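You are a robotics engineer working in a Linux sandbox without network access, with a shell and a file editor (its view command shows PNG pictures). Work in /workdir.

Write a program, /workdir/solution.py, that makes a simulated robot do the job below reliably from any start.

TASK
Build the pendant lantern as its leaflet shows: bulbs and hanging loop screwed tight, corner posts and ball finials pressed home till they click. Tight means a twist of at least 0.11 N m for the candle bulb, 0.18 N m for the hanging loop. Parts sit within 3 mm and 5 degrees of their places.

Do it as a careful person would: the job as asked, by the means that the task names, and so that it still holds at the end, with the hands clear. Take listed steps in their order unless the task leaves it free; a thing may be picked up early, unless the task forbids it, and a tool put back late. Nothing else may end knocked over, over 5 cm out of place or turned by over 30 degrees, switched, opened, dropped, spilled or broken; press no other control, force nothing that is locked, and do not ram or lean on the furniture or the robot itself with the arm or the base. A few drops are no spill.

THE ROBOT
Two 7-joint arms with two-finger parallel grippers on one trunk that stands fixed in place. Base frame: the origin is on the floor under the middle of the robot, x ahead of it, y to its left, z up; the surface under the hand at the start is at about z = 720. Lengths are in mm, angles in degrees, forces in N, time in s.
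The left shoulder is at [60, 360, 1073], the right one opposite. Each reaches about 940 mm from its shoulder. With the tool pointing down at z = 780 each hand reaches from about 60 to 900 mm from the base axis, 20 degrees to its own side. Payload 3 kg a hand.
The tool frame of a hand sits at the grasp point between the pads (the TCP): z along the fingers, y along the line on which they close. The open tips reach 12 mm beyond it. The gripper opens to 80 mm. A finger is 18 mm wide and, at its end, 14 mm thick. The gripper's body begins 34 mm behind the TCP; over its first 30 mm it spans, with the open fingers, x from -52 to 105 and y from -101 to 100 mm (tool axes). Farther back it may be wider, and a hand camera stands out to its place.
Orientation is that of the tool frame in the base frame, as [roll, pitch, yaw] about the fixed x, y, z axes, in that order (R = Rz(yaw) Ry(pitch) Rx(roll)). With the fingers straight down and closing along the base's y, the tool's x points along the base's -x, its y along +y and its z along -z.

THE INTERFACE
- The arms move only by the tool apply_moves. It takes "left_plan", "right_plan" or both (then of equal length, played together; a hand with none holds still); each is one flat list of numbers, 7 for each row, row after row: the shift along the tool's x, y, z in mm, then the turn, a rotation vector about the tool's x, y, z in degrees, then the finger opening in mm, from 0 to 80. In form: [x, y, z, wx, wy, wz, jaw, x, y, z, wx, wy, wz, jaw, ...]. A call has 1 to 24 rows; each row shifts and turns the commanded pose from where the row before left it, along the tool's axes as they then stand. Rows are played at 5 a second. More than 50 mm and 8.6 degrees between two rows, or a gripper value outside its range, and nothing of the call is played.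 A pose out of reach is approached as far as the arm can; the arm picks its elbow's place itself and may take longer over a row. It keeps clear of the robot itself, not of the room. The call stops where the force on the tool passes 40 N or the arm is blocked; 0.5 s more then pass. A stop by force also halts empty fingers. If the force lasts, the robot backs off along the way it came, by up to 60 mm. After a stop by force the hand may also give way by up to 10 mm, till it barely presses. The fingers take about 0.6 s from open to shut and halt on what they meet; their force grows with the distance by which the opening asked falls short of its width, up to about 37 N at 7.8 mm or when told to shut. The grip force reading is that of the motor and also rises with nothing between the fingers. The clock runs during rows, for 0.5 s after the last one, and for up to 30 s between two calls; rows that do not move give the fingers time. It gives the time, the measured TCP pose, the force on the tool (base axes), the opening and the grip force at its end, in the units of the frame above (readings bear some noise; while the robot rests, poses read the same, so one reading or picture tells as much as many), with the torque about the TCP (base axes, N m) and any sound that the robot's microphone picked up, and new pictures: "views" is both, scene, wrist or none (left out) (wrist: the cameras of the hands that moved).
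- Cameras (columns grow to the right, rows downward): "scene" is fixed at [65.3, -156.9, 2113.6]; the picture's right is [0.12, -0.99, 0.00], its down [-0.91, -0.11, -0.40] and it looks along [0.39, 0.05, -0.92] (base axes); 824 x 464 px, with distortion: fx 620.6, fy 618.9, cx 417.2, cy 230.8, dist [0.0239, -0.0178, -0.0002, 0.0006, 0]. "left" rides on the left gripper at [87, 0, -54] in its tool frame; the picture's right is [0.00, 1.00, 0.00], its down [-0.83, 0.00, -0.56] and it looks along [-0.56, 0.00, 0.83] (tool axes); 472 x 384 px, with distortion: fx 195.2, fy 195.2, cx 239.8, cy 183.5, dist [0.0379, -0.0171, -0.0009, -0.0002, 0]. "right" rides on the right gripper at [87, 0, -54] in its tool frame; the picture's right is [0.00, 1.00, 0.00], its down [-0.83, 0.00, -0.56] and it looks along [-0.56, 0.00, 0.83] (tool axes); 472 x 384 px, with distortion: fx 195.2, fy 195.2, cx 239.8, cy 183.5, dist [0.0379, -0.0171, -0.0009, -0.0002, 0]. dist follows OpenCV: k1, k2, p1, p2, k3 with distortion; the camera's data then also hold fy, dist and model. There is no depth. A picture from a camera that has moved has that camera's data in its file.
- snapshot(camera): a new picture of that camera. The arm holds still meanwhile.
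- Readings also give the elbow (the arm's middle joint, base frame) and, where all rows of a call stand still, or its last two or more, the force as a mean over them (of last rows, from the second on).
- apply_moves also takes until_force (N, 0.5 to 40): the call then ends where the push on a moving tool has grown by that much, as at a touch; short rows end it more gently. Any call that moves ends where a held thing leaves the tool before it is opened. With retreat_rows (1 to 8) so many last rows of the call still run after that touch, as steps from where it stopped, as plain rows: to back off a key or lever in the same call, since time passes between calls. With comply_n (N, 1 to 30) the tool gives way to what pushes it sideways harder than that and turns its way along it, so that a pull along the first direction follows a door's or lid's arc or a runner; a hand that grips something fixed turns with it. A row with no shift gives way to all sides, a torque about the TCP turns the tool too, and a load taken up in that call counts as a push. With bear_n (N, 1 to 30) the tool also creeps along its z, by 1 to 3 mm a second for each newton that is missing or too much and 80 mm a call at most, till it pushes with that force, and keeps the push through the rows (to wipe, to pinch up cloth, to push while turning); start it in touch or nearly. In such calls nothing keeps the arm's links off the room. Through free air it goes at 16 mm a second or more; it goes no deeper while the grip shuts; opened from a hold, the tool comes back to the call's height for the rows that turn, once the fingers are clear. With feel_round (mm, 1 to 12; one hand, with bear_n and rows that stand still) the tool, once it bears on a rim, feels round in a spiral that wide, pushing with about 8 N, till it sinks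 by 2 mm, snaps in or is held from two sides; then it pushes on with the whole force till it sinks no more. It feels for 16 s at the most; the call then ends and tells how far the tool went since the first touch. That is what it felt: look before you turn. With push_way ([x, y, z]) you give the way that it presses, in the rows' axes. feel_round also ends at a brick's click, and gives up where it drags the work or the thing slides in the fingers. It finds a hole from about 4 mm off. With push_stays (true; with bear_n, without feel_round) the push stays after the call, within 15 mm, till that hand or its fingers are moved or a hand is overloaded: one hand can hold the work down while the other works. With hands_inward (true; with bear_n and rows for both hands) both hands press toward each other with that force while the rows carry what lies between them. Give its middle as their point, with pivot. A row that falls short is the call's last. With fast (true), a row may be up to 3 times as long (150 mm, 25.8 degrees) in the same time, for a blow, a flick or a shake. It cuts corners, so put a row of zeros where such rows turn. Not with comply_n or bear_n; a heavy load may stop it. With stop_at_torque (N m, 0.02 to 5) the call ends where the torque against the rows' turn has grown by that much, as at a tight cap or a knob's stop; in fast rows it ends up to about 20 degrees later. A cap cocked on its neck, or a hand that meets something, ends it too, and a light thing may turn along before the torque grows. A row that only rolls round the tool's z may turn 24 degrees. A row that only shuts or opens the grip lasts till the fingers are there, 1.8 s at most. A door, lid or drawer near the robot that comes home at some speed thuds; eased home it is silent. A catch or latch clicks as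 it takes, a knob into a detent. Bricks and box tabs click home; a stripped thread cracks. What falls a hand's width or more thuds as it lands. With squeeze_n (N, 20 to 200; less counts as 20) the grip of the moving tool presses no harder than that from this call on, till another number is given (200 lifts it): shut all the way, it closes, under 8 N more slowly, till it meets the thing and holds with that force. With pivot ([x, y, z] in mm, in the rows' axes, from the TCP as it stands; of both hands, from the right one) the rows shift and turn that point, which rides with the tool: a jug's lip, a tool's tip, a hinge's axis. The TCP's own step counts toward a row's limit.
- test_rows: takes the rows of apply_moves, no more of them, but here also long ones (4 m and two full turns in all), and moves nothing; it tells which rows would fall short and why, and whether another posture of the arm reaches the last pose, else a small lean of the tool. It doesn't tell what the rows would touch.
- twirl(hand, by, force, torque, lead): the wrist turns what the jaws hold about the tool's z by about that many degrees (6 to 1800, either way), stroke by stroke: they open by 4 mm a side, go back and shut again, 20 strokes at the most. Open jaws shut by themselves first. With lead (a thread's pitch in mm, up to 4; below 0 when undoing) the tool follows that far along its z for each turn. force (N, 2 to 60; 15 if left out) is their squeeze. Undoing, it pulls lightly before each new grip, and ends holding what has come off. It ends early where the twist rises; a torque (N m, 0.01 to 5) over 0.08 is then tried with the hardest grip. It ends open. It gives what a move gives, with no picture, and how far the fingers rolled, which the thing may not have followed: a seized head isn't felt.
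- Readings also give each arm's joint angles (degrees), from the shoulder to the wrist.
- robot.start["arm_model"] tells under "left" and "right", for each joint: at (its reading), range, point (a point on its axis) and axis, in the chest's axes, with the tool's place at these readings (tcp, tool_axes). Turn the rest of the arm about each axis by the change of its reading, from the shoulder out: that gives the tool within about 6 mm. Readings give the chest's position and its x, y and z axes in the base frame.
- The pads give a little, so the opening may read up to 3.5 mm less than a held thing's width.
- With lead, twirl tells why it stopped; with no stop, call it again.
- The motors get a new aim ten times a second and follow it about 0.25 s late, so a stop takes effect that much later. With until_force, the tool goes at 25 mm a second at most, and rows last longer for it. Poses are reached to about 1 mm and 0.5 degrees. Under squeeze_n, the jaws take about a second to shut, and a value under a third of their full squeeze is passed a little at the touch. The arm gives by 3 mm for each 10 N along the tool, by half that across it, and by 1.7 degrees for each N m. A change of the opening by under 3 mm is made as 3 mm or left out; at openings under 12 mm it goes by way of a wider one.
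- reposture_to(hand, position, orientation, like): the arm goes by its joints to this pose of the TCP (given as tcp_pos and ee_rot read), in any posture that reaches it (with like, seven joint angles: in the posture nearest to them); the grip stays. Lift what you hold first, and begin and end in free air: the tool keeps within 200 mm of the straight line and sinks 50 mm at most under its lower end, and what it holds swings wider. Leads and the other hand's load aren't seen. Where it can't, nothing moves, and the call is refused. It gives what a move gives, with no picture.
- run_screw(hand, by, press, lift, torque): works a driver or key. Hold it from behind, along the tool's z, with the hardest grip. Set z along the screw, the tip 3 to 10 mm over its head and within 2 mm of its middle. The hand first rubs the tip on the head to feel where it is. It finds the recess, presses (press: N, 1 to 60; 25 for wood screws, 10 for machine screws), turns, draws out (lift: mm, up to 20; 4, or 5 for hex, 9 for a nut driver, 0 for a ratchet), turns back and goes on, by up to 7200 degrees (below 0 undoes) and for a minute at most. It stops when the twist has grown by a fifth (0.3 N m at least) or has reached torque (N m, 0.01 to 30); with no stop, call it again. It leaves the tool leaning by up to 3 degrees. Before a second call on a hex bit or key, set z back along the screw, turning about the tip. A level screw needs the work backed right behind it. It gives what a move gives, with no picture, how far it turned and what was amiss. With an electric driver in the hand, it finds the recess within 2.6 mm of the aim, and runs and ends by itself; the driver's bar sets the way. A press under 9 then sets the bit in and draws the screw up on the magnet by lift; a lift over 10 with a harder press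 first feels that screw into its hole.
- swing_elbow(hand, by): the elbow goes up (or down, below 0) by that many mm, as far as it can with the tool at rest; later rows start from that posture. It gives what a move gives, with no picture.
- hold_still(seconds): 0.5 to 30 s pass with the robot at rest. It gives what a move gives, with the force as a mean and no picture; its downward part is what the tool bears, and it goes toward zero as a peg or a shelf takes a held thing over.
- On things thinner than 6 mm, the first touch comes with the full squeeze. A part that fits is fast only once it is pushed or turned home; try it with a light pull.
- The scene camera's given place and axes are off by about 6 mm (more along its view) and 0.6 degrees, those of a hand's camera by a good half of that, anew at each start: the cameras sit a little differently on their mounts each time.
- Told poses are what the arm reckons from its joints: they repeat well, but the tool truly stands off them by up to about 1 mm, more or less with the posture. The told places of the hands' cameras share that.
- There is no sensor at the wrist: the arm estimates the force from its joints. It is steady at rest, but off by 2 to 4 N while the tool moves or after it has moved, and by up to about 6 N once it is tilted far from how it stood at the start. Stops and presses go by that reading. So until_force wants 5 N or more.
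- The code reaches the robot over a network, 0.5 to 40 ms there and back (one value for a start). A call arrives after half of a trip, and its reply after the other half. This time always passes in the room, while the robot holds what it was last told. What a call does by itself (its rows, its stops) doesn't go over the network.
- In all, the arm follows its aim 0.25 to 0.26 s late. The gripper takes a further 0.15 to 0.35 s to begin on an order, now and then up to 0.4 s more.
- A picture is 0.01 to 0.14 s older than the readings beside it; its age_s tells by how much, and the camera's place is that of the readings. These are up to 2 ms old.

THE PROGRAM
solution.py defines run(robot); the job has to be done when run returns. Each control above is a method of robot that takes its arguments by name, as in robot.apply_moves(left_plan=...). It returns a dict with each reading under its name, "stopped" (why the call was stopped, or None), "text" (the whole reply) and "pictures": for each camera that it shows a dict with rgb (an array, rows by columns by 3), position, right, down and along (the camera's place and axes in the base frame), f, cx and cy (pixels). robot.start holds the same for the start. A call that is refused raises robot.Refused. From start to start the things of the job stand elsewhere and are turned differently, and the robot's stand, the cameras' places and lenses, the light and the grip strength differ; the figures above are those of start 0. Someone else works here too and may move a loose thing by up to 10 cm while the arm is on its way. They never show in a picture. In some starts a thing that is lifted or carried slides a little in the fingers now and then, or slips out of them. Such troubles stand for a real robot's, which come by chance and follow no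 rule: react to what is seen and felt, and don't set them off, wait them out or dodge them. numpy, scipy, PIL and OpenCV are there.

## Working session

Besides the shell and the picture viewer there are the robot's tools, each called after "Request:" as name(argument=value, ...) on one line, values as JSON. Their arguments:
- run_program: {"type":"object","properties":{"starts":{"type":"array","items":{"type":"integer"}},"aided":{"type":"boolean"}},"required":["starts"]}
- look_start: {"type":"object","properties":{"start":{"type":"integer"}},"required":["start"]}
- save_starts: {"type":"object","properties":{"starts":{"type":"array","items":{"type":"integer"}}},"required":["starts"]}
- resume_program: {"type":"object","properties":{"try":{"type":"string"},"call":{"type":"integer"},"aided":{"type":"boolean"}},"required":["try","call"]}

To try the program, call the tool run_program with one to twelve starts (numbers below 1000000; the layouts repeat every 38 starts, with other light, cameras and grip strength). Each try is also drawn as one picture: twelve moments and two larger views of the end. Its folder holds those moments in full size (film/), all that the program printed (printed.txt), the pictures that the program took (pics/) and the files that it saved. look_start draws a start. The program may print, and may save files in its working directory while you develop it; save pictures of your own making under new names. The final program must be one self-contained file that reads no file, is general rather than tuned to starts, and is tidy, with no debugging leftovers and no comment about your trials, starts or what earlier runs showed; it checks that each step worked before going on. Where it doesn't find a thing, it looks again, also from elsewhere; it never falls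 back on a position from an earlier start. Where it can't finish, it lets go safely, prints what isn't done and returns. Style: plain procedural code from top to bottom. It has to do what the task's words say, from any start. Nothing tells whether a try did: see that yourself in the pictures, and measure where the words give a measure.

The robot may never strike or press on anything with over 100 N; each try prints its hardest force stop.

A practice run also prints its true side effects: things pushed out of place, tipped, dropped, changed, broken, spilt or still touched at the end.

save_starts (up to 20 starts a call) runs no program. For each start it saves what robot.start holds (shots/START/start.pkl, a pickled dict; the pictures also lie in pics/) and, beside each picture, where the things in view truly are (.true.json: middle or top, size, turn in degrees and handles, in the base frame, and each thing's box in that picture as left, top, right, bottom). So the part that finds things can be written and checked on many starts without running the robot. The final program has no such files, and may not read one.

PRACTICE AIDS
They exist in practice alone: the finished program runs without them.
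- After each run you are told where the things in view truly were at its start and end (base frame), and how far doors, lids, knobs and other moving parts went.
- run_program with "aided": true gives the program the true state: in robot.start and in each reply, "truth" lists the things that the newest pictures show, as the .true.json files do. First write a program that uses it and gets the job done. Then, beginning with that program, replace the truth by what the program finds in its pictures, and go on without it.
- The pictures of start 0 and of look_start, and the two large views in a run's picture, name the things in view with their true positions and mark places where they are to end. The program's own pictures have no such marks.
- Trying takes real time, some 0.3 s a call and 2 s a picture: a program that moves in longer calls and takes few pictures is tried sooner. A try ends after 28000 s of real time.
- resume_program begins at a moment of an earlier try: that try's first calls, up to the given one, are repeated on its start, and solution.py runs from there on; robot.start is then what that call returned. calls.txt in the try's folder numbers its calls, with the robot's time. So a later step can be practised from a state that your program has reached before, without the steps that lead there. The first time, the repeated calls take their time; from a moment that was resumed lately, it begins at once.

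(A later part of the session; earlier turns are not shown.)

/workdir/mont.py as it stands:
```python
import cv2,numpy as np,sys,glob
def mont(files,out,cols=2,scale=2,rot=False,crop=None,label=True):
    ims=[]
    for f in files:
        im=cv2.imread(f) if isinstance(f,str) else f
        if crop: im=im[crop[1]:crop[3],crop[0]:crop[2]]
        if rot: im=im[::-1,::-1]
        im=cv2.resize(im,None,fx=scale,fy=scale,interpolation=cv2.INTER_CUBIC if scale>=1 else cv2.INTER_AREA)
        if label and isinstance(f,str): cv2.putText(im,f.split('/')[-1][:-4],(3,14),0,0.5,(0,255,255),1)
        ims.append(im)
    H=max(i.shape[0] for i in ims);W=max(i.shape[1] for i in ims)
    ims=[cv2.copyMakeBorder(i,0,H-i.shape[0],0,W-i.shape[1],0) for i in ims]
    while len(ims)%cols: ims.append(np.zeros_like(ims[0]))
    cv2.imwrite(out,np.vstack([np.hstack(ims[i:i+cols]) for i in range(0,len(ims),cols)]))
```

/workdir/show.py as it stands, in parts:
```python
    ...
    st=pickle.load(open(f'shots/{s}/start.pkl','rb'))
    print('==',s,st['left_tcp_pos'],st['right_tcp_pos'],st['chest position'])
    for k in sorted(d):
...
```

View /workdir/v/b.png

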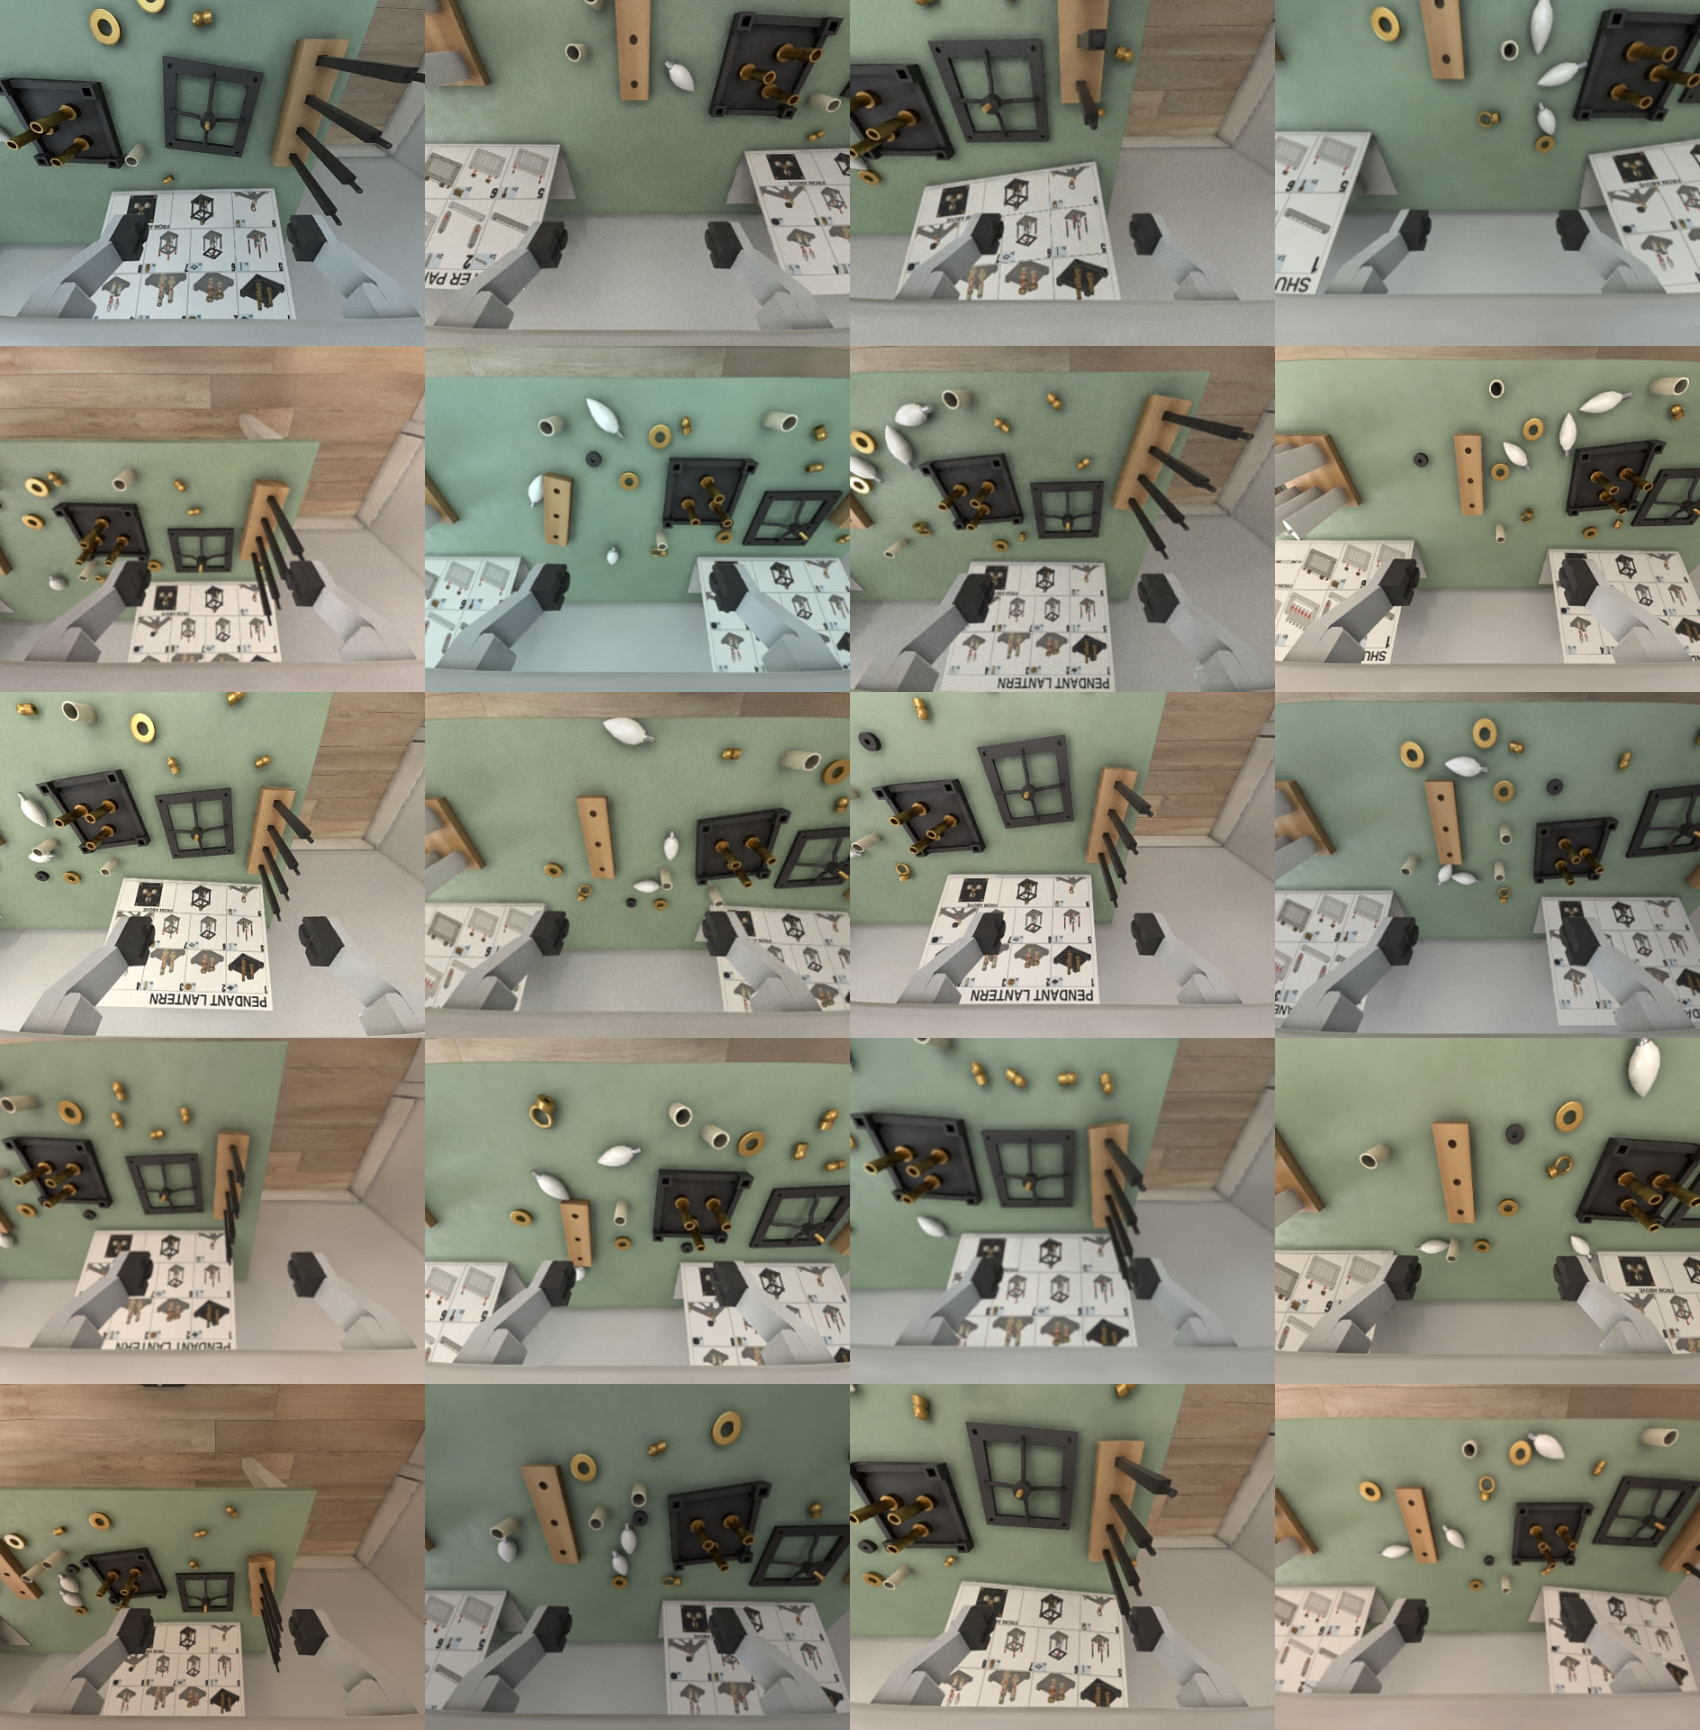

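```bash
cd /workdir; cat > dev0.py <<'E'
import numpy as np, json, pickle
from scipy.spatial.transform import Rotation as Rot
def pose(r,h): return np.array(r[h+'_tcp_pos'],float), Rot.from_euler('xyz',r[h+'_ee_rot'],degrees=True).as_matrix()
def down(yaw=0,pitch=0):
    return Rot.from_euler('z',yaw,degrees=True).as_matrix()@Rot.from_euler('y',pitch,degrees=True).as_matrix()@np.diag([-1.,1,-1])
S={'pics':[]}
def go(robot,h,p,R,jaw=80,step=45,**kw):
    p=np.array(p,float)
    p0,R0=pose(S['r'],h)
    w=Rot.from_matrix(R0.T@R).as_rotvec(degrees=True)
    n=int(max(1,np.ceil(np.linalg.norm(p-p0)/step),np.ceil(np.linalg.norm(w)/8)))
    rows=[];Rc=R0
    for i in range(n):
        rows.append(list(Rc.T@(np.array(p)-p0)/n)+list(w/n)+[jaw]);Rc=Rc@Rot.from_rotvec(w/n,degrees=True).as_matrix()
    if not kw: rows+=[[0]*6+[jaw]]*2
    for i in range(0,len(rows),24):
        S['r']=r=robot.apply_moves(**{h+'_plan':[float(x) for r in rows[i:i+24] for x in r]},**kw)
        if r['stopped']: break
    print(h,p,r[h+'_tcp_pos'],r[h+'_ee_rot'],r[h+'_joint angles'],r[h+'_force'],r[h+'_wrist_torque'],r[h+'_grip_width'],r['stopped'],r['time'])
def snap(robot,h,tag=''):
    r=robot.snapshot(camera=h)
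    S['pics'].append(dict(r['pictures'][h],hand=h,tag=tag,read={k:v for k,v in S['r'].items() if k not in('pictures','text','truth')}))
def save(): pickle.dump(S['pics'],open('pics.pkl','wb'))
E
cat dev0.py > solution.py; cat >> solution.py <<'E'
def run(robot):
    S['r']=robot.start
    go(robot,'left',[450,350,1080],down())
    def around(h,tag,xy,z,yaws,fwd=25,pitch=0):
        p=pose(S['r'],h)[0]
        top=max(z,860 if h=='right' else 980)
        go(robot,h,[p[0],p[1],max(top,p[2])],down(yaws[0]))
        go(robot,h,[xy[0],xy[1],top],down(yaws[0]))
        for y in yaws:
            go(robot,h,[xy[0]+fwd*np.cos(np.radians(y)),xy[1]+fwd*np.sin(np.radians(y)),z],down(y,pitch)); snap(robot,h,tag)
    around('right','base',(534,-154),880,[-110,-55,0,55,110],20)
    around('right','base',(534,-154),830,[60,0,-60],-40)
    around('right','base',(534,-154),870,[0],80,30)
    for jaw in (40,20,0):
        go(robot,'right',[600,-400,900],down(0,20),jaw); snap(robot,'right','jaw')
    around('right','cup',(546,-322),800,[0,-60],10)
    around('right','bulb',(440,-482),780,[-60,0,60,120],10)
    around('right','loop',(560,-580),780,[100,40,-30],10)
    around('right','block',(600,-440),820,[-60,0,80],10)
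    around('right','collar',(714,-140),810,[90,130],10)
    go(robot,'right',[714,-140,950],down(90))
    go(robot,'right',[500,-450,950],down(0))
    around('left','roof',(639,89),980,[0],20)
    around('left','roof',(610,89),850,[30,0,-30],20)
    around('left','fin',(450,60),770,[-60,0,60,100],10)
    around('left','posts',(630,280),980,[90,45,0,-45,-90],-10)
    around('left','posts',(630,280),900,[90],-110)
    save()
E
```

```text
(no output)
```

Request:
run_program(starts=[13], aided=true)

```text
start 13: the program ran to its end; ended at 139 s after 110 calls; force stops 0; side effects: none; picture: runs/003_start13/film.png
truly, at the start (base frame, mm): lantern base middle [534.0, -154.0, 765.0], turned 87.0 degrees; drip cup middle [894.0, -219.0, 726.0], turned 43.0 degrees; candle sleeve middle [701.0, -183.0, 747.0], turned 119.0 degrees; drip cup middle [546.0, -322.0, 726.0], turned 114.0 degrees; candle sleeve middle [403.0, -160.0, 747.0], turned 94.0 degrees; drip cup middle [747.0, -279.0, 726.0], turned -48.0 degrees; candle sleeve middle [433.0, -314.0, 747.0], turned 83.0 degrees; lantern roof middle [639.0, 89.0, 756.0], turned -63.0 degrees; crown collar middle [714.0, -122.0, 726.0], turned 58.0 degrees; candle bulb middle [747.0, -450.0, 736.0], turned -144.0 degrees; candle bulb middle [400.0, -238.0, 736.0], turned -122.0 degrees; candle bulb middle [440.0, -482.0, 736.0], turned 155.0 degrees; corner post middle [547.0, 274.0, 825.0], turned -87.0 degrees; ball finial middle [431.0, 90.0, 729.0], turned -100.0 degrees; corner post middle [603.0, 277.0, 825.0], turned -87.0 degrees; ball finial middle [470.0, 34.0, 729.0], turned 123.0 degrees
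truly, at the end (base frame, mm): lantern base middle [534.0, -154.0, 765.0], turned 87.0 degrees; drip cup middle [894.0, -219.0, 726.0], turned 43.0 degrees; candle sleeve middle [701.0, -183.0, 747.0], turned 119.0 degrees; drip cup middle [546.0, -322.0, 726.0], turned 114.0 degrees; candle sleeve middle [403.0, -160.0, 747.0], turned 94.0 degrees; drip cup middle [747.0, -279.0, 726.0], turned -48.0 degrees; candle sleeve middle [433.0, -314.0, 747.0], turned 83.0 degrees; lantern roof middle [639.0, 89.0, 756.0], turned -63.0 degrees; crown collar middle [714.0, -122.0, 726.0], turned 58.0 degrees; candle bulb middle [747.0, -450.0, 736.0], turned -144.0 degrees; candle bulb middle [400.0, -238.0, 736.0], turned -122.0 degrees; candle bulb middle [440.0, -482.0, 736.0], turned 155.0 degrees; corner post middle [547.0, 274.0, 825.0], turned -87.0 degrees; ball finial middle [431.0, 90.0, 729.0], turned -100.0 degrees; corner post middle [603.0, 277.0, 825.0], turned -87.0 degrees; ball finial middle [470.0, 34.0, 729.0], turned 123.0 degrees
36.2, 1.9, 46.0, -24.0] [0.1, 0.6, -0.1] [-0.16, -0.02, 0.0] 80.0 None 106.2
left [455.          51.33974596 770.        ] [454.8, 50.7, 769.4] [-180.0, 0.0, 119.9] [16.9, 28.9, 17.6, 134.0, -25.3, 20.0, -3.7] [-0.5, 2.0, 0.0] [-0.41, -0.01, 0.0] 80.0 None 108.2
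left [460.  60. 770.] [459.9, 60.5, 770.4] [180.0, 0.2, -179.7] [29.2, 27.0, 6.2, 135.5, -9.5, 17.7, 44.1] [-0.2, 0.7, 0.9] [-0.12, 0.05, -0.07] 80.0 None 110.7
left [455.          68.66025404 770.        ] [454.9, 68.5, 771.0] [179.9, 0.0, -120.2] [42.3, 26.0, -4.7, 137.1, 7.2, 17.2, 91.0] [1.5, -0.9, 0.2] [0.08, 0.16, -0.08] 80.0 None 113.2
left [448.26351822  69.84807753 770.        ] [448.7, 69.8, 769.9] [-180.0, -0.2, -80.0] [60.3, 27.6, -19.1, 137.1, 28.6, 18.6, 115.9] [0.9, 1.9, -0.3] [-0.28, 0.07, -0.04] 80.0 None 115.4
left [448.7  69.8 980. ] [448.5, 68.9, 979.9] [179.8, 0.2, -90.3] [138.4, 15.4, -102.3, 136.4, 20.0, 48.9, 111.9] [0.3, -0.5, -1.3] [-0.07, 0.03, -0.02] 80.0 None 117.5
left [630. 280. 980.] [629.5, 281.0, 979.8] [180.0, -0.1, -89.9] [70.7, 24.9, -67.1, 118.0, 28.3, 55.2, 78.7] [0.4, 0.4, -1.6] [-0.04, 0.02, -0.07] 80.0 None 119.8
left [630. 270. 980.] [629.4, 269.9, 979.7] [-179.9, -0.1, -89.9] [71.2, 25.1, -66.7, 117.6, 28.4, 55.3, 79.8] [0.6, 2.4, -1.0] [-0.22, 0.2, -0.07] 80.0 None 121.0
left [622.92893219 272.92893219 980.        ] [623.9, 273.6, 980.5] [180.0, 0.1, -135.0] [64.8, 18.2, -58.7, 119.5, 19.5, 52.4, 40.2] [0.3, 0.9, 0.9] [-0.11, 0.07, -0.03] 80.0 None 123.1
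left [620. 280. 980.] [619.7, 279.6, 980.5] [179.9, 0.0, -180.0] [58.9, 14.6, -52.5, 120.8, 14.7, 51.2, -2.1] [0.8, 0.4, 0.0] [-0.05, 0.0, -0.04] 80.0 None 125.2
left [622.92893219 287.07106781 980.        ] [623.3, 286.9, 979.6] [179.9, -0.1, 135.1] [50.6, 13.2, -44.6, 120.5, 11.7, 50.7, -45.7] [-1.4, -0.4, 0.6] [-0.05, -0.2, -0.1] 80.0 None 127.4
left [630. 290. 980.] [629.4, 290.3, 980.0] [-179.9, 0.3, 89.9] [45.3, 13.4, -39.8, 119.1, 11.3, 51.2, -90.9] [0.2, 1.7, 0.3] [-0.3, -0.03, 0.05] 80.0 None 129.5
left [629.4 290.3 980. ] [629.1, 289.5, 980.1] [-179.8, 0.1, -80.7] [-59.3, 98.5, 108.9, 113.0, -90.9, 110.6, -208.6] [0.4, -0.4, -0.5] [-0.04, 0.15, 0.03] 80.0 None 136.2
left [630. 280. 980.] [627.9, 287.7, 980.2] [-179.8, 0.1, -81.2] [-59.3, 98.5, 108.8, 113.2, -90.8, 110.6, -208.8] [0.7, 0.2, -0.2] [-0.04, 0.22, 0.01] 80.0 None 136.9
left [630. 170. 900.] [630.1, 170.0, 899.9] [179.8, 0.2, -90.0] [-48.5, 88.9, 93.6, 109.5, -87.6, 93.3, -208.9] [1.8, -0.2, -0.1] [0.02, 0.21, -0.11] 80.0 None 138.7
```

```bash
cd /workdir; ls runs/003_start13; python3 - <<'E'
import pickle,numpy as np,cv2
from scipy.spatial.transform import Rotation as Rot
from mont import *
np.set_printoptions(precision=2,suppress=True,linewidth=200)
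P=pickle.load(open('runs/003_start13/pics.pkl','rb'))
for i,c in enumerate(P):
    h=c['hand'];st=c['read'];R=Rot.from_euler('xyz',st[h+'_ee_rot'],degrees=True).as_matrix();p=np.array(st[h+'_tcp_pos'])
    print(i,h[0],c['tag'],R.T@(c['position']-p),R.T@c['along']*57.3,p,st[h+'_joint angles'])
ims=[]
for i,c in enumerate(P):
    im=c['rgb'][:,:,::-1].copy();cv2.putText(im,str(i),(5,375),0,1,(0,0,255),2);ims.append(im)
mont(ims,'v/b.png',6,0.6)
E
```

```text
calls.txt
film
film.png
pics
pics.pkl
printed.txt
solution.py
0 r base [ 86.14  -0.52 -55.05] [-32.21   0.02  47.39] [ 527.7 -173.7  879.5] [65.9, 15.3, -42.8, 136.1, 19.2, 34.2, 117.9]
1 r base [ 86.8   -0.56 -55.1 ] [-32.16  -0.03  47.43] [ 545.2 -170.1  880.4] [54.7, 15.7, -32.4, 133.0, 14.5, 34.6, 66.2]
2 r base [ 87.01  -0.26 -54.71] [-32.19   0.02  47.41] [ 554.2 -153.9  880.1] [47.1, 16.5, -24.0, 130.3, 11.9, 34.8, 14.4]
3 r base [ 87.17   0.41 -54.9 ] [-32.24   0.04  47.37] [ 546.1 -137.5  879.5] [39.2, 15.5, -14.3, 130.4, 6.5, 34.8, -35.0]
4 r base [ 86.91   0.74 -54.95] [-32.27   0.01  47.35] [ 526.5 -135.   880.3] [34.4, 12.9, -8.5, 133.8, 3.7, 33.6, -86.8]
5 r base [ 87.11   0.34 -55.2 ] [-32.21  -0.    47.39] [ 512.9 -188.1  830.1] [35.2, 16.2, -13.2, 140.2, 8.6, 24.1, -45.4]
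6 r base [ 86.9    0.08 -54.85] [-32.16   0.08  47.42] [ 494.6 -154.4  830.5] [50.6, 16.8, -23.1, 140.7, 16.6, 24.4, 13.5]
7 r base [ 86.39  -0.66 -55.  ] [-32.18   0.01  47.41] [ 514.5 -118.7  829.5] [63.9, 23.6, -33.3, 133.3, 26.3, 29.2, 69.7]
8 r base [ 87.69  -0.31 -54.25] [-32.21   0.05  47.38] [ 613.8 -153.5  869.4] [35.7, 41.2, -22.6, 89.5, 22.1, 83.1, 5.5]
9 r jaw [ 87.66  -0.21 -54.73] [-32.23   0.01  47.38] [ 599.6 -400.5  900.1] [27.0, 26.3, -33.4, 111.8, 13.2, 66.7, -13.3]
10 r jaw [ 87.66  -0.41 -54.73] [-32.22   0.01  47.38] [ 600.3 -399.4  899.8] [27.1, 26.4, -33.3, 111.6, 13.2, 66.8, -13.3]
11 r jaw [ 87.7   -0.31 -54.82] [-32.23   0.02  47.38] [ 599.6 -400.3  900. ] [27.0, 26.3, -33.4, 111.7, 13.2, 66.7, -13.3]
12 r cup [ 87.    -0.15 -54.85] [-32.22   0.    47.38] [ 556.  -321.8  799.3] [32.0, 24.6, -24.2, 135.9, 25.8, 23.6, -14.4]
13 r cup [ 86.85  -0.27 -54.8 ] [-32.18  -0.03  47.4 ] [ 551.5 -330.9  800.8] [44.3, 27.4, -36.2, 135.8, 37.3, 26.6, 37.4]
14 r bulb [ 86.59  -0.64 -55.1 ] [-32.19  -0.06  47.4 ] [ 445.3 -491.1  779.8] [23.9, 22.3, -33.1, 149.7, 47.2, 16.4, 6.9]
15 r bulb [ 87.3  -0.5 -54.9] [-32.2    0.01  47.4 ] [ 450.2 -480.8  779.7] [11.2, 19.4, -21.5, 151.0, 33.1, 12.9, -41.7]
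16 r bulb [ 87.13   0.77 -54.95] [-32.23   0.01  47.38] [ 445.  -474.6  779.8] [-0.6, 17.3, -11.7, 153.5, 18.2, 10.0, -89.7]
17 r bulb [ 86.56   0.45 -54.8 ] [-32.27  -0.01  47.35] [ 435.  -472.7  779.4] [-15.3, 15.9, -0.8, 155.6, 3.2, 8.6, -139.2]
18 r loop [ 86.9    0.42 -54.95] [-32.25   0.06  47.36] [ 558.7 -569.8  779.5] [-17.2, 29.5, -4.9, 127.4, 5.6, 23.4, -126.4]
19 r loop [ 87.18   0.08 -55.15] [-32.24   0.04  47.37] [ 567.5 -573.5  780.7] [-4.7, 31.7, -16.3, 125.0, 19.8, 25.9, -76.7]
20 r loop [ 86.82  -0.45 -54.76] [-32.17   0.05  47.42] [ 568.5 -585.2  779.9] [7.3, 35.7, -28.6, 122.7, 35.6, 29.4, -18.2]
21 r block [ 86.61  -0.65 -55.  ] [-32.19  -0.02  47.4 ] [ 605.2 -449.7  819.5] [30.4, 32.1, -37.9, 124.7, 35.3, 34.0, 26.9]
22 r block [ 87.    -0.09 -55.  ] [-32.18   0.04  47.41] [ 609.1 -439.4  820.3] [20.5, 28.6, -27.2, 125.0, 24.5, 31.5, -25.3]
23 r block [ 86.95   0.28 -54.85] [-32.19   0.04  47.41] [ 602.5 -430.5  820.6] [5.7, 24.9, -12.3, 127.5, 10.5, 28.5, -94.8]
24 r collar [ 87.     0.66 -54.6 ] [-32.22   0.08  47.38] [ 715.  -130.2  809.4] [23.7, 45.0, -5.1, 91.7, 5.1, 43.3, -73.7]
25 r collar [ 86.21   0.26 -54.9 ] [-32.27   0.05  47.34] [ 707.6 -132.4  810.3] [16.6, 43.8, 3.2, 93.7, -3.3, 42.6, -108.6]
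26 l roof [ 86.58   0.49 -53.65] [-32.22   0.03  47.38] [658.8  88.8 980. ] [15.9, 24.3, 9.7, 99.1, -4.8, 57.3, 27.6]
27 l roof [ 86.77   0.63 -53.85] [-32.22   0.05  47.38] [627.9  99.  850. ] [20.1, 30.5, 4.7, 110.6, -3.7, 39.1, 56.8]
28 l roof [ 86.8    0.05 -54.  ] [-32.17   0.06  47.42] [629.   89.3 850.3] [15.9, 31.6, 10.0, 109.1, -8.3, 40.0, 31.0]
29 l roof [ 86.91   0.1  -53.75] [-32.17   0.03  47.41] [627.9  79.2 849.6] [11.8, 32.8, 15.4, 108.1, -13.1, 40.8, 4.9]
30 l fin [ 86.81   0.09 -53.9 ] [-32.21   0.05  47.39] [454.8  50.7 769.4] [16.9, 28.9, 17.6, 134.0, -25.3, 20.0, -3.7]
31 l fin [ 86.91   0.46 -53.7 ] [-32.2   0.   47.4] [459.9  60.5 770.4] [29.2, 27.0, 6.2, 135.5, -9.5, 17.7, 44.1]
32 l fin [ 86.46   0.34 -54.1 ] [-32.18   0.03  47.42] [454.9  68.5 771. ] [42.3, 26.0, -4.7, 137.1, 7.2, 17.2, 91.0]
33 l fin [ 86.25   0.25 -54.  ] [-32.26  -0.03  47.36] [448.7  69.8 769.9] [60.3, 27.6, -19.1, 137.1, 28.6, 18.6, 115.9]
34 l posts [ 86.29  -0.14 -53.95] [-32.25   0.1   47.37] [629.4 269.9 979.7] [71.2, 25.1, -66.7, 117.6, 28.4, 55.3, 79.8]
35 l posts [ 86.46   0.28 -54.15] [-32.25   0.05  47.36] [623.9 273.6 980.5] [64.8, 18.2, -58.7, 119.5, 19.5, 52.4, 40.2]
36 l posts [ 86.7    0.29 -53.7 ] [-32.17   0.07  47.41] [619.7 279.6 980.5] [58.9, 14.6, -52.5, 120.8, 14.7, 51.2, -2.1]
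37 l posts [ 86.64  -0.18 -53.75] [-32.18  -0.01  47.41] [623.3 286.9 979.6] [50.6, 13.2, -44.6, 120.5, 11.7, 50.7, -45.7]
38 l posts [ 86.92  -0.45 -53.76] [-32.2   0.   47.4] [629.4 290.3 980. ] [45.3, 13.4, -39.8, 119.1, 11.3, 51.2, -90.9]
39 l posts [ 86.51  -0.01 -54.  ] [-32.27   0.09  47.35] [630.1 170.  899.9] [-48.5, 88.9, 93.6, 109.5, -87.6, 93.3, -208.9]
```

View /workdir/v/b.png

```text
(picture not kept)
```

```bash
cd /workdir; python3 - <<'E'
import pickle,numpy as np,cv2
from mont import *
P=pickle.load(open('runs/003_start13/pics.pkl','rb'))
def crop(i,cx,cy,r,g=1.0):
    im=P[i]['rgb'][:,:,::-1].astype(float)/255
    im=(im**g*255).astype(np.uint8)
    M=np.array([[280/r,0,280-cx*280/r],[0,280/r,280-cy*280/r]])
    return cv2.warpAffine(im,M,(560,560),flags=cv2.INTER_CUBIC)
mont([crop(6,240,170,135,.6),crop(7,215,110,60,.5),crop(8,238,130,95,.6),crop(32,195,178,35),crop(20,288,197,45),crop(22,92,140,40),crop(18,195,205,45),crop(34,290,180,60,.6),crop(27,222,150,90,.6)],'v/b.png',3,1)
E
```

```text
(no output)
```

View /workdir/v/b.png

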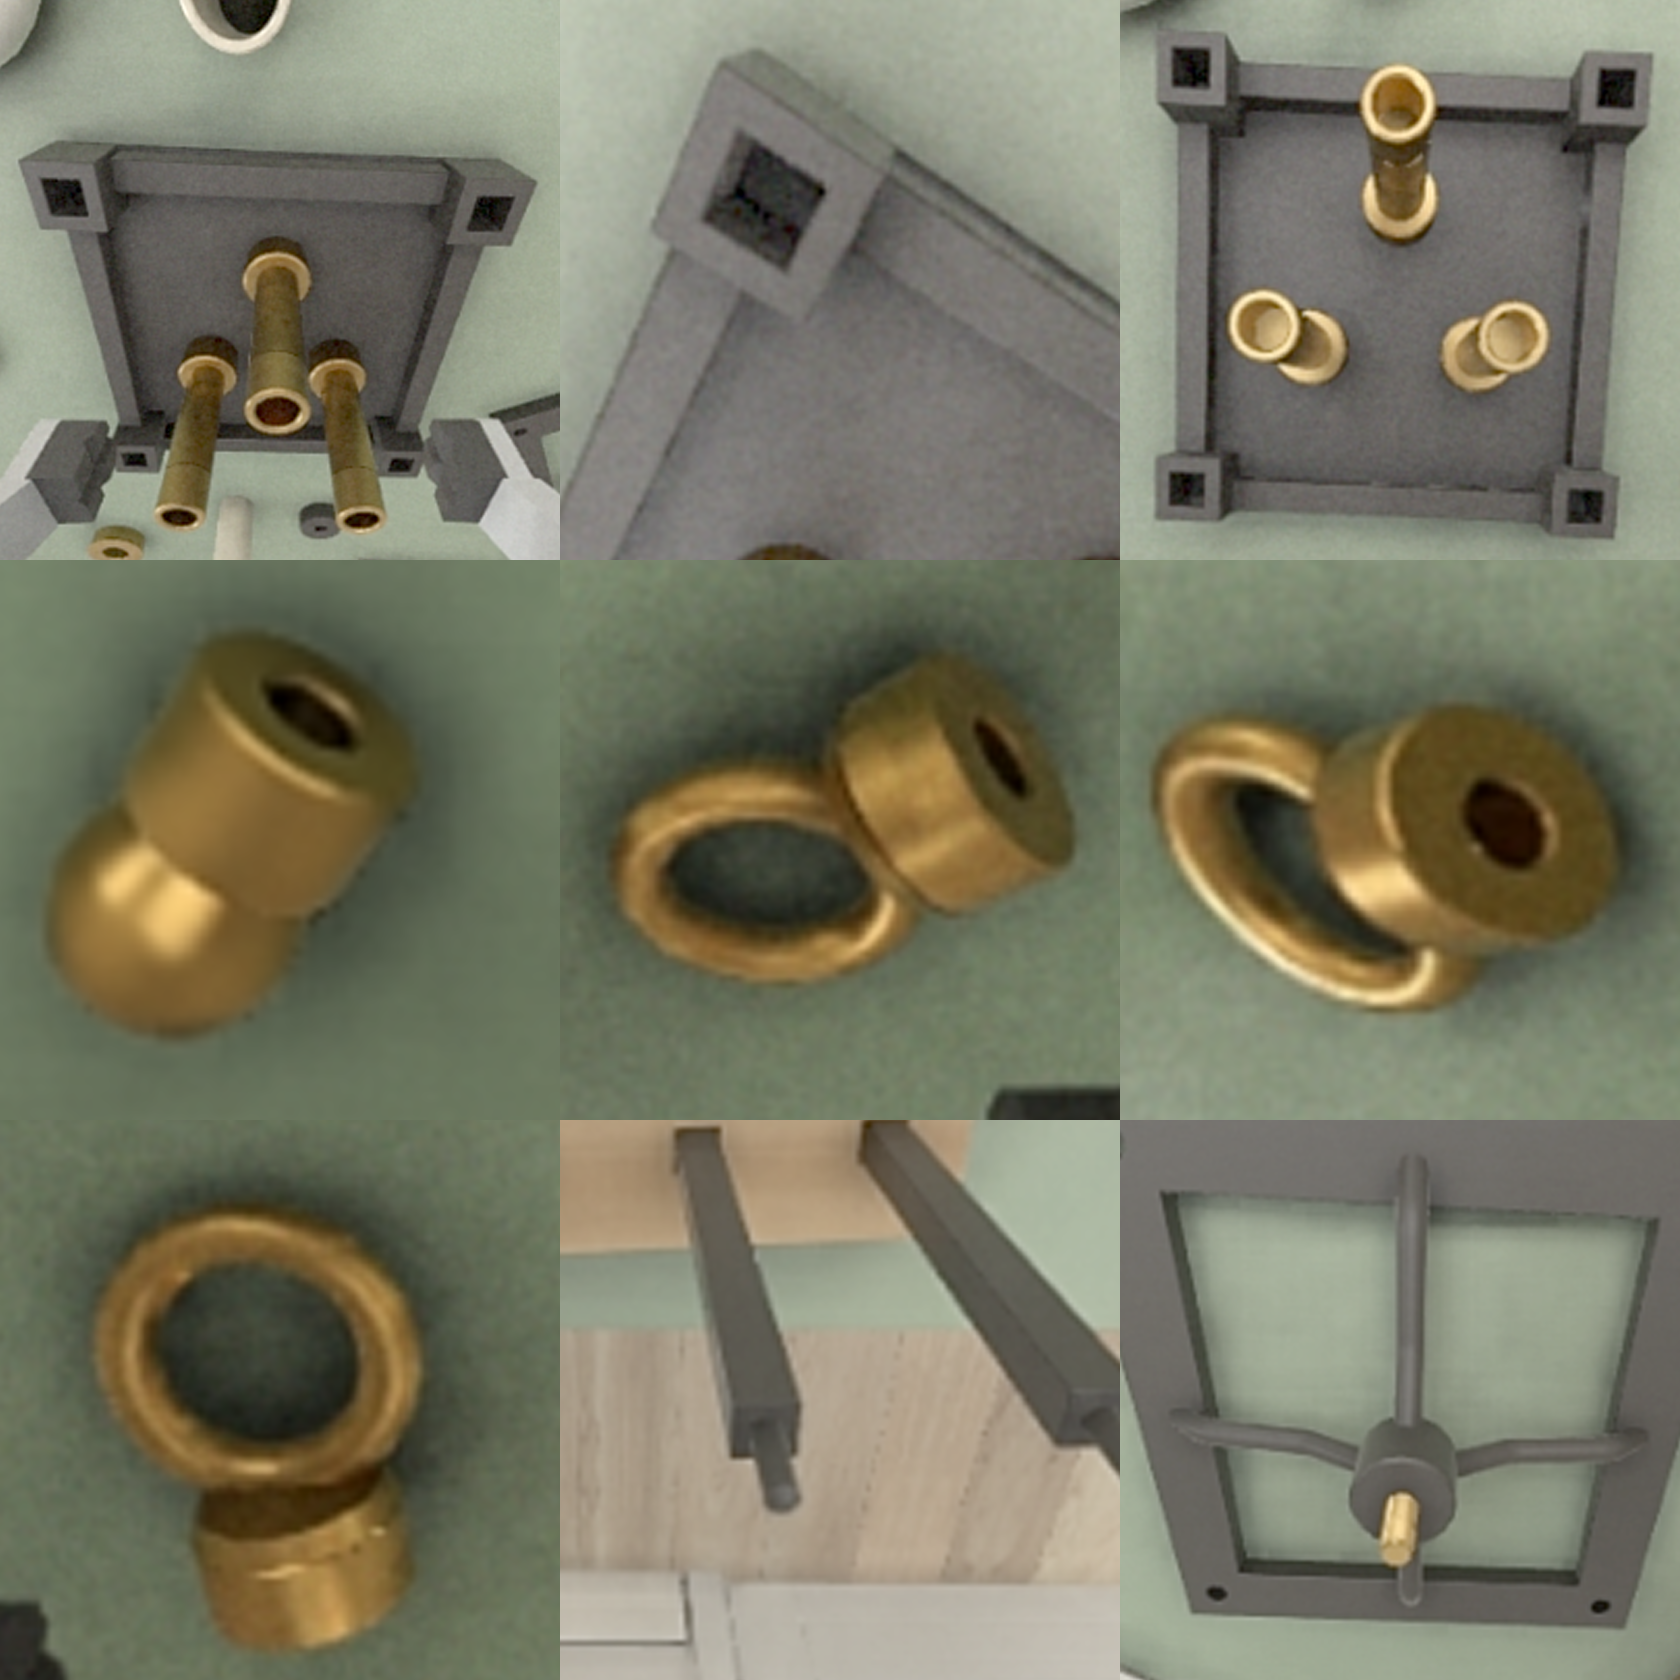

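```bash
cd /workdir; python3 - <<'E'
import pickle,numpy as np,cv2
from mont import *
np.set_printoptions(precision=2,suppress=True,linewidth=200)
P=pickle.load(open('runs/003_start13/pics.pkl','rb'))
def stats(rgb):
    L=np.log(cv2.GaussianBlur(rgb,(0,0),1).astype(float)+6)
    a=L[...,0]-L[...,1];b=L[...,2]-L[...,1]
    body=np.array([np.median(a[-12:]),np.median(b[-12:]),np.median(rgb[-12:,:,1])])
    m=(a-body[0]<-0.05)&(b-body[1]<-0.05)
    return body,np.array([np.median(a[m]),np.median(b[m]),np.median(rgb[...,1][m])]),np.array([a[m].std(),b[m].std(),m.mean()])
for i in range(0,40,3): print(i,P[i]['hand'],*stats(P[i]['rgb']))
for s in range(0,20,2):
    st=pickle.load(open(f'shots/{s}/start.pkl','rb'))
    for h in('left','right'): print(s,h,*stats(st['pictures'][h]['rgb']))
ims=[]
for rgb in [P[1]['rgb'],P[9]['rgb'],P[30]['rgb'],pickle.load(open(f'shots/9/start.pkl','rb'))['pictures']['right']['rgb']]:
    _,t,_=stats(rgb)
    L=np.log(rgb.astype(float)+6);a=L[...,0]-L[...,1]-t[0];b=L[...,2]-L[...,1]-t[1]
    cm=lambda x:cv2.applyColorMap(np.clip(x*255,0,255).astype(np.uint8),cv2.COLORMAP_TURBO)
    ims+=[rgb[:300,:,::-1],cm((a+.1)/.6)[:300],cm((b+.7)/1.1)[:300]]
mont(ims,'v/b.png',3,1.15)
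E
```

```text
0 right [  0.01  -0.08 115.  ] [ -0.08  -0.18 152.  ] [0.01 0.02 0.35]
3 right [  0.03  -0.07 177.  ] [ -0.09  -0.2  147.  ] [0.01 0.02 0.42]
6 right [  0.03  -0.07 140.  ] [ -0.09  -0.2  134.  ] [0.02 0.02 0.52]
9 right [  0.03  -0.05 181.  ] [ -0.08  -0.19 150.  ] [0.01 0.02 0.63]
12 right [  0.02  -0.08 155.  ] [ -0.09  -0.2  137.  ] [0.01 0.02 0.53]
15 right [  0.04  -0.07 151.  ] [ -0.08  -0.21 132.  ] [0.02 0.02 0.51]
18 right [  0.01  -0.06 151.  ] [ -0.09  -0.2  136.  ] [0.01 0.02 0.7 ]
21 right [ 0.01 -0.09 98.  ] [ -0.09  -0.2  128.  ] [0.01 0.02 0.57]
24 right [  0.01  -0.07 159.  ] [ -0.09  -0.21 128.  ] [0.01 0.01 0.54]
27 left [ -0.    -0.07 180.  ] [ -0.1   -0.21 141.  ] [0.01 0.01 0.45]
30 left [  0.   -0.1 127. ] [ -0.09  -0.21 128.  ] [0.01 0.02 0.49]
33 left [ -0.01  -0.07 152.  ] [ -0.1  -0.2 128. ] [0.01 0.02 0.55]
36 left [  0.02  -0.08 165.  ] [ -0.09  -0.19 139.  ] [0.01 0.02 0.27]
39 left [  0.    -0.08 165.  ] [ -0.09  -0.2  135.  ] [0.01 0.02 0.36]
0 left [  0.08  -0.08 139.  ] [ -0.04  -0.21 129.  ] [0.01 0.02 0.33]
0 right [  0.06  -0.06 170.  ] [ -0.07  -0.18 145.  ] [0.02 0.02 0.41]
2 left [  0.    -0.02 167.  ] [ -0.11  -0.16 123.  ] [0.02 0.02 0.24]
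2 right [ -0.02  -0.03 166.  ] [ -0.14  -0.16 126.  ] [0.01 0.02 0.39]
4 left [  0.01  -0.04 145.  ] [ -0.1   -0.17 134.  ] [0.01 0.02 0.33]
4 right [  0.06  -0.07 172.  ] [ -0.06  -0.19 144.  ] [0.01 0.02 0.44]
6 left [  0.04  -0.04 179.  ] [ -0.07  -0.16 151.  ] [0.01 0.02 0.31]
6 right [  0.    -0.04 133.  ] [ -0.11  -0.14 128.  ] [0.01 0.02 0.48]
8 left [  0.01  -0.02 173.  ] [ -0.11  -0.16 143.  ] [0.01 0.02 0.32]
8 right [  0.07  -0.08 162.  ] [ -0.06  -0.2  149.  ] [0.01 0.02 0.54]
10 left [  0.06  -0.07 168.  ] [ -0.05  -0.19 139.  ] [0.01 0.02 0.31]
10 right [  0.09  -0.08 165.  ] [ -0.03  -0.2  139.  ] [0.01 0.02 0.42]
12 left [  0.04  -0.06 170.  ] [ -0.07  -0.19 140.  ] [0.01 0.02 0.31]
12 right [  0.03  -0.06 174.  ] [ -0.08  -0.18 153.  ] [0.01 0.02 0.49]
14 left [  0.07  -0.08 153.  ] [ -0.06  -0.2  140.  ] [0.02 0.02 0.35]
14 right [  0.06  -0.07 187.  ] [ -0.07  -0.2  155.  ] [0.02 0.02 0.38]
16 left [  0.06  -0.07 179.  ] [ -0.06  -0.18 146.  ] [0.01 0.02 0.4 ]
16 right [  0.04  -0.05 179.  ] [ -0.08  -0.16 155.  ] [0.01 0.02 0.48]
18 left [  0.04  -0.08 139.  ] [ -0.08  -0.18 142.  ] [0.01 0.02 0.35]
18 right [  0.04  -0.08 146.  ] [ -0.07  -0.19 142.  ] [0.01 0.02 0.42]
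```

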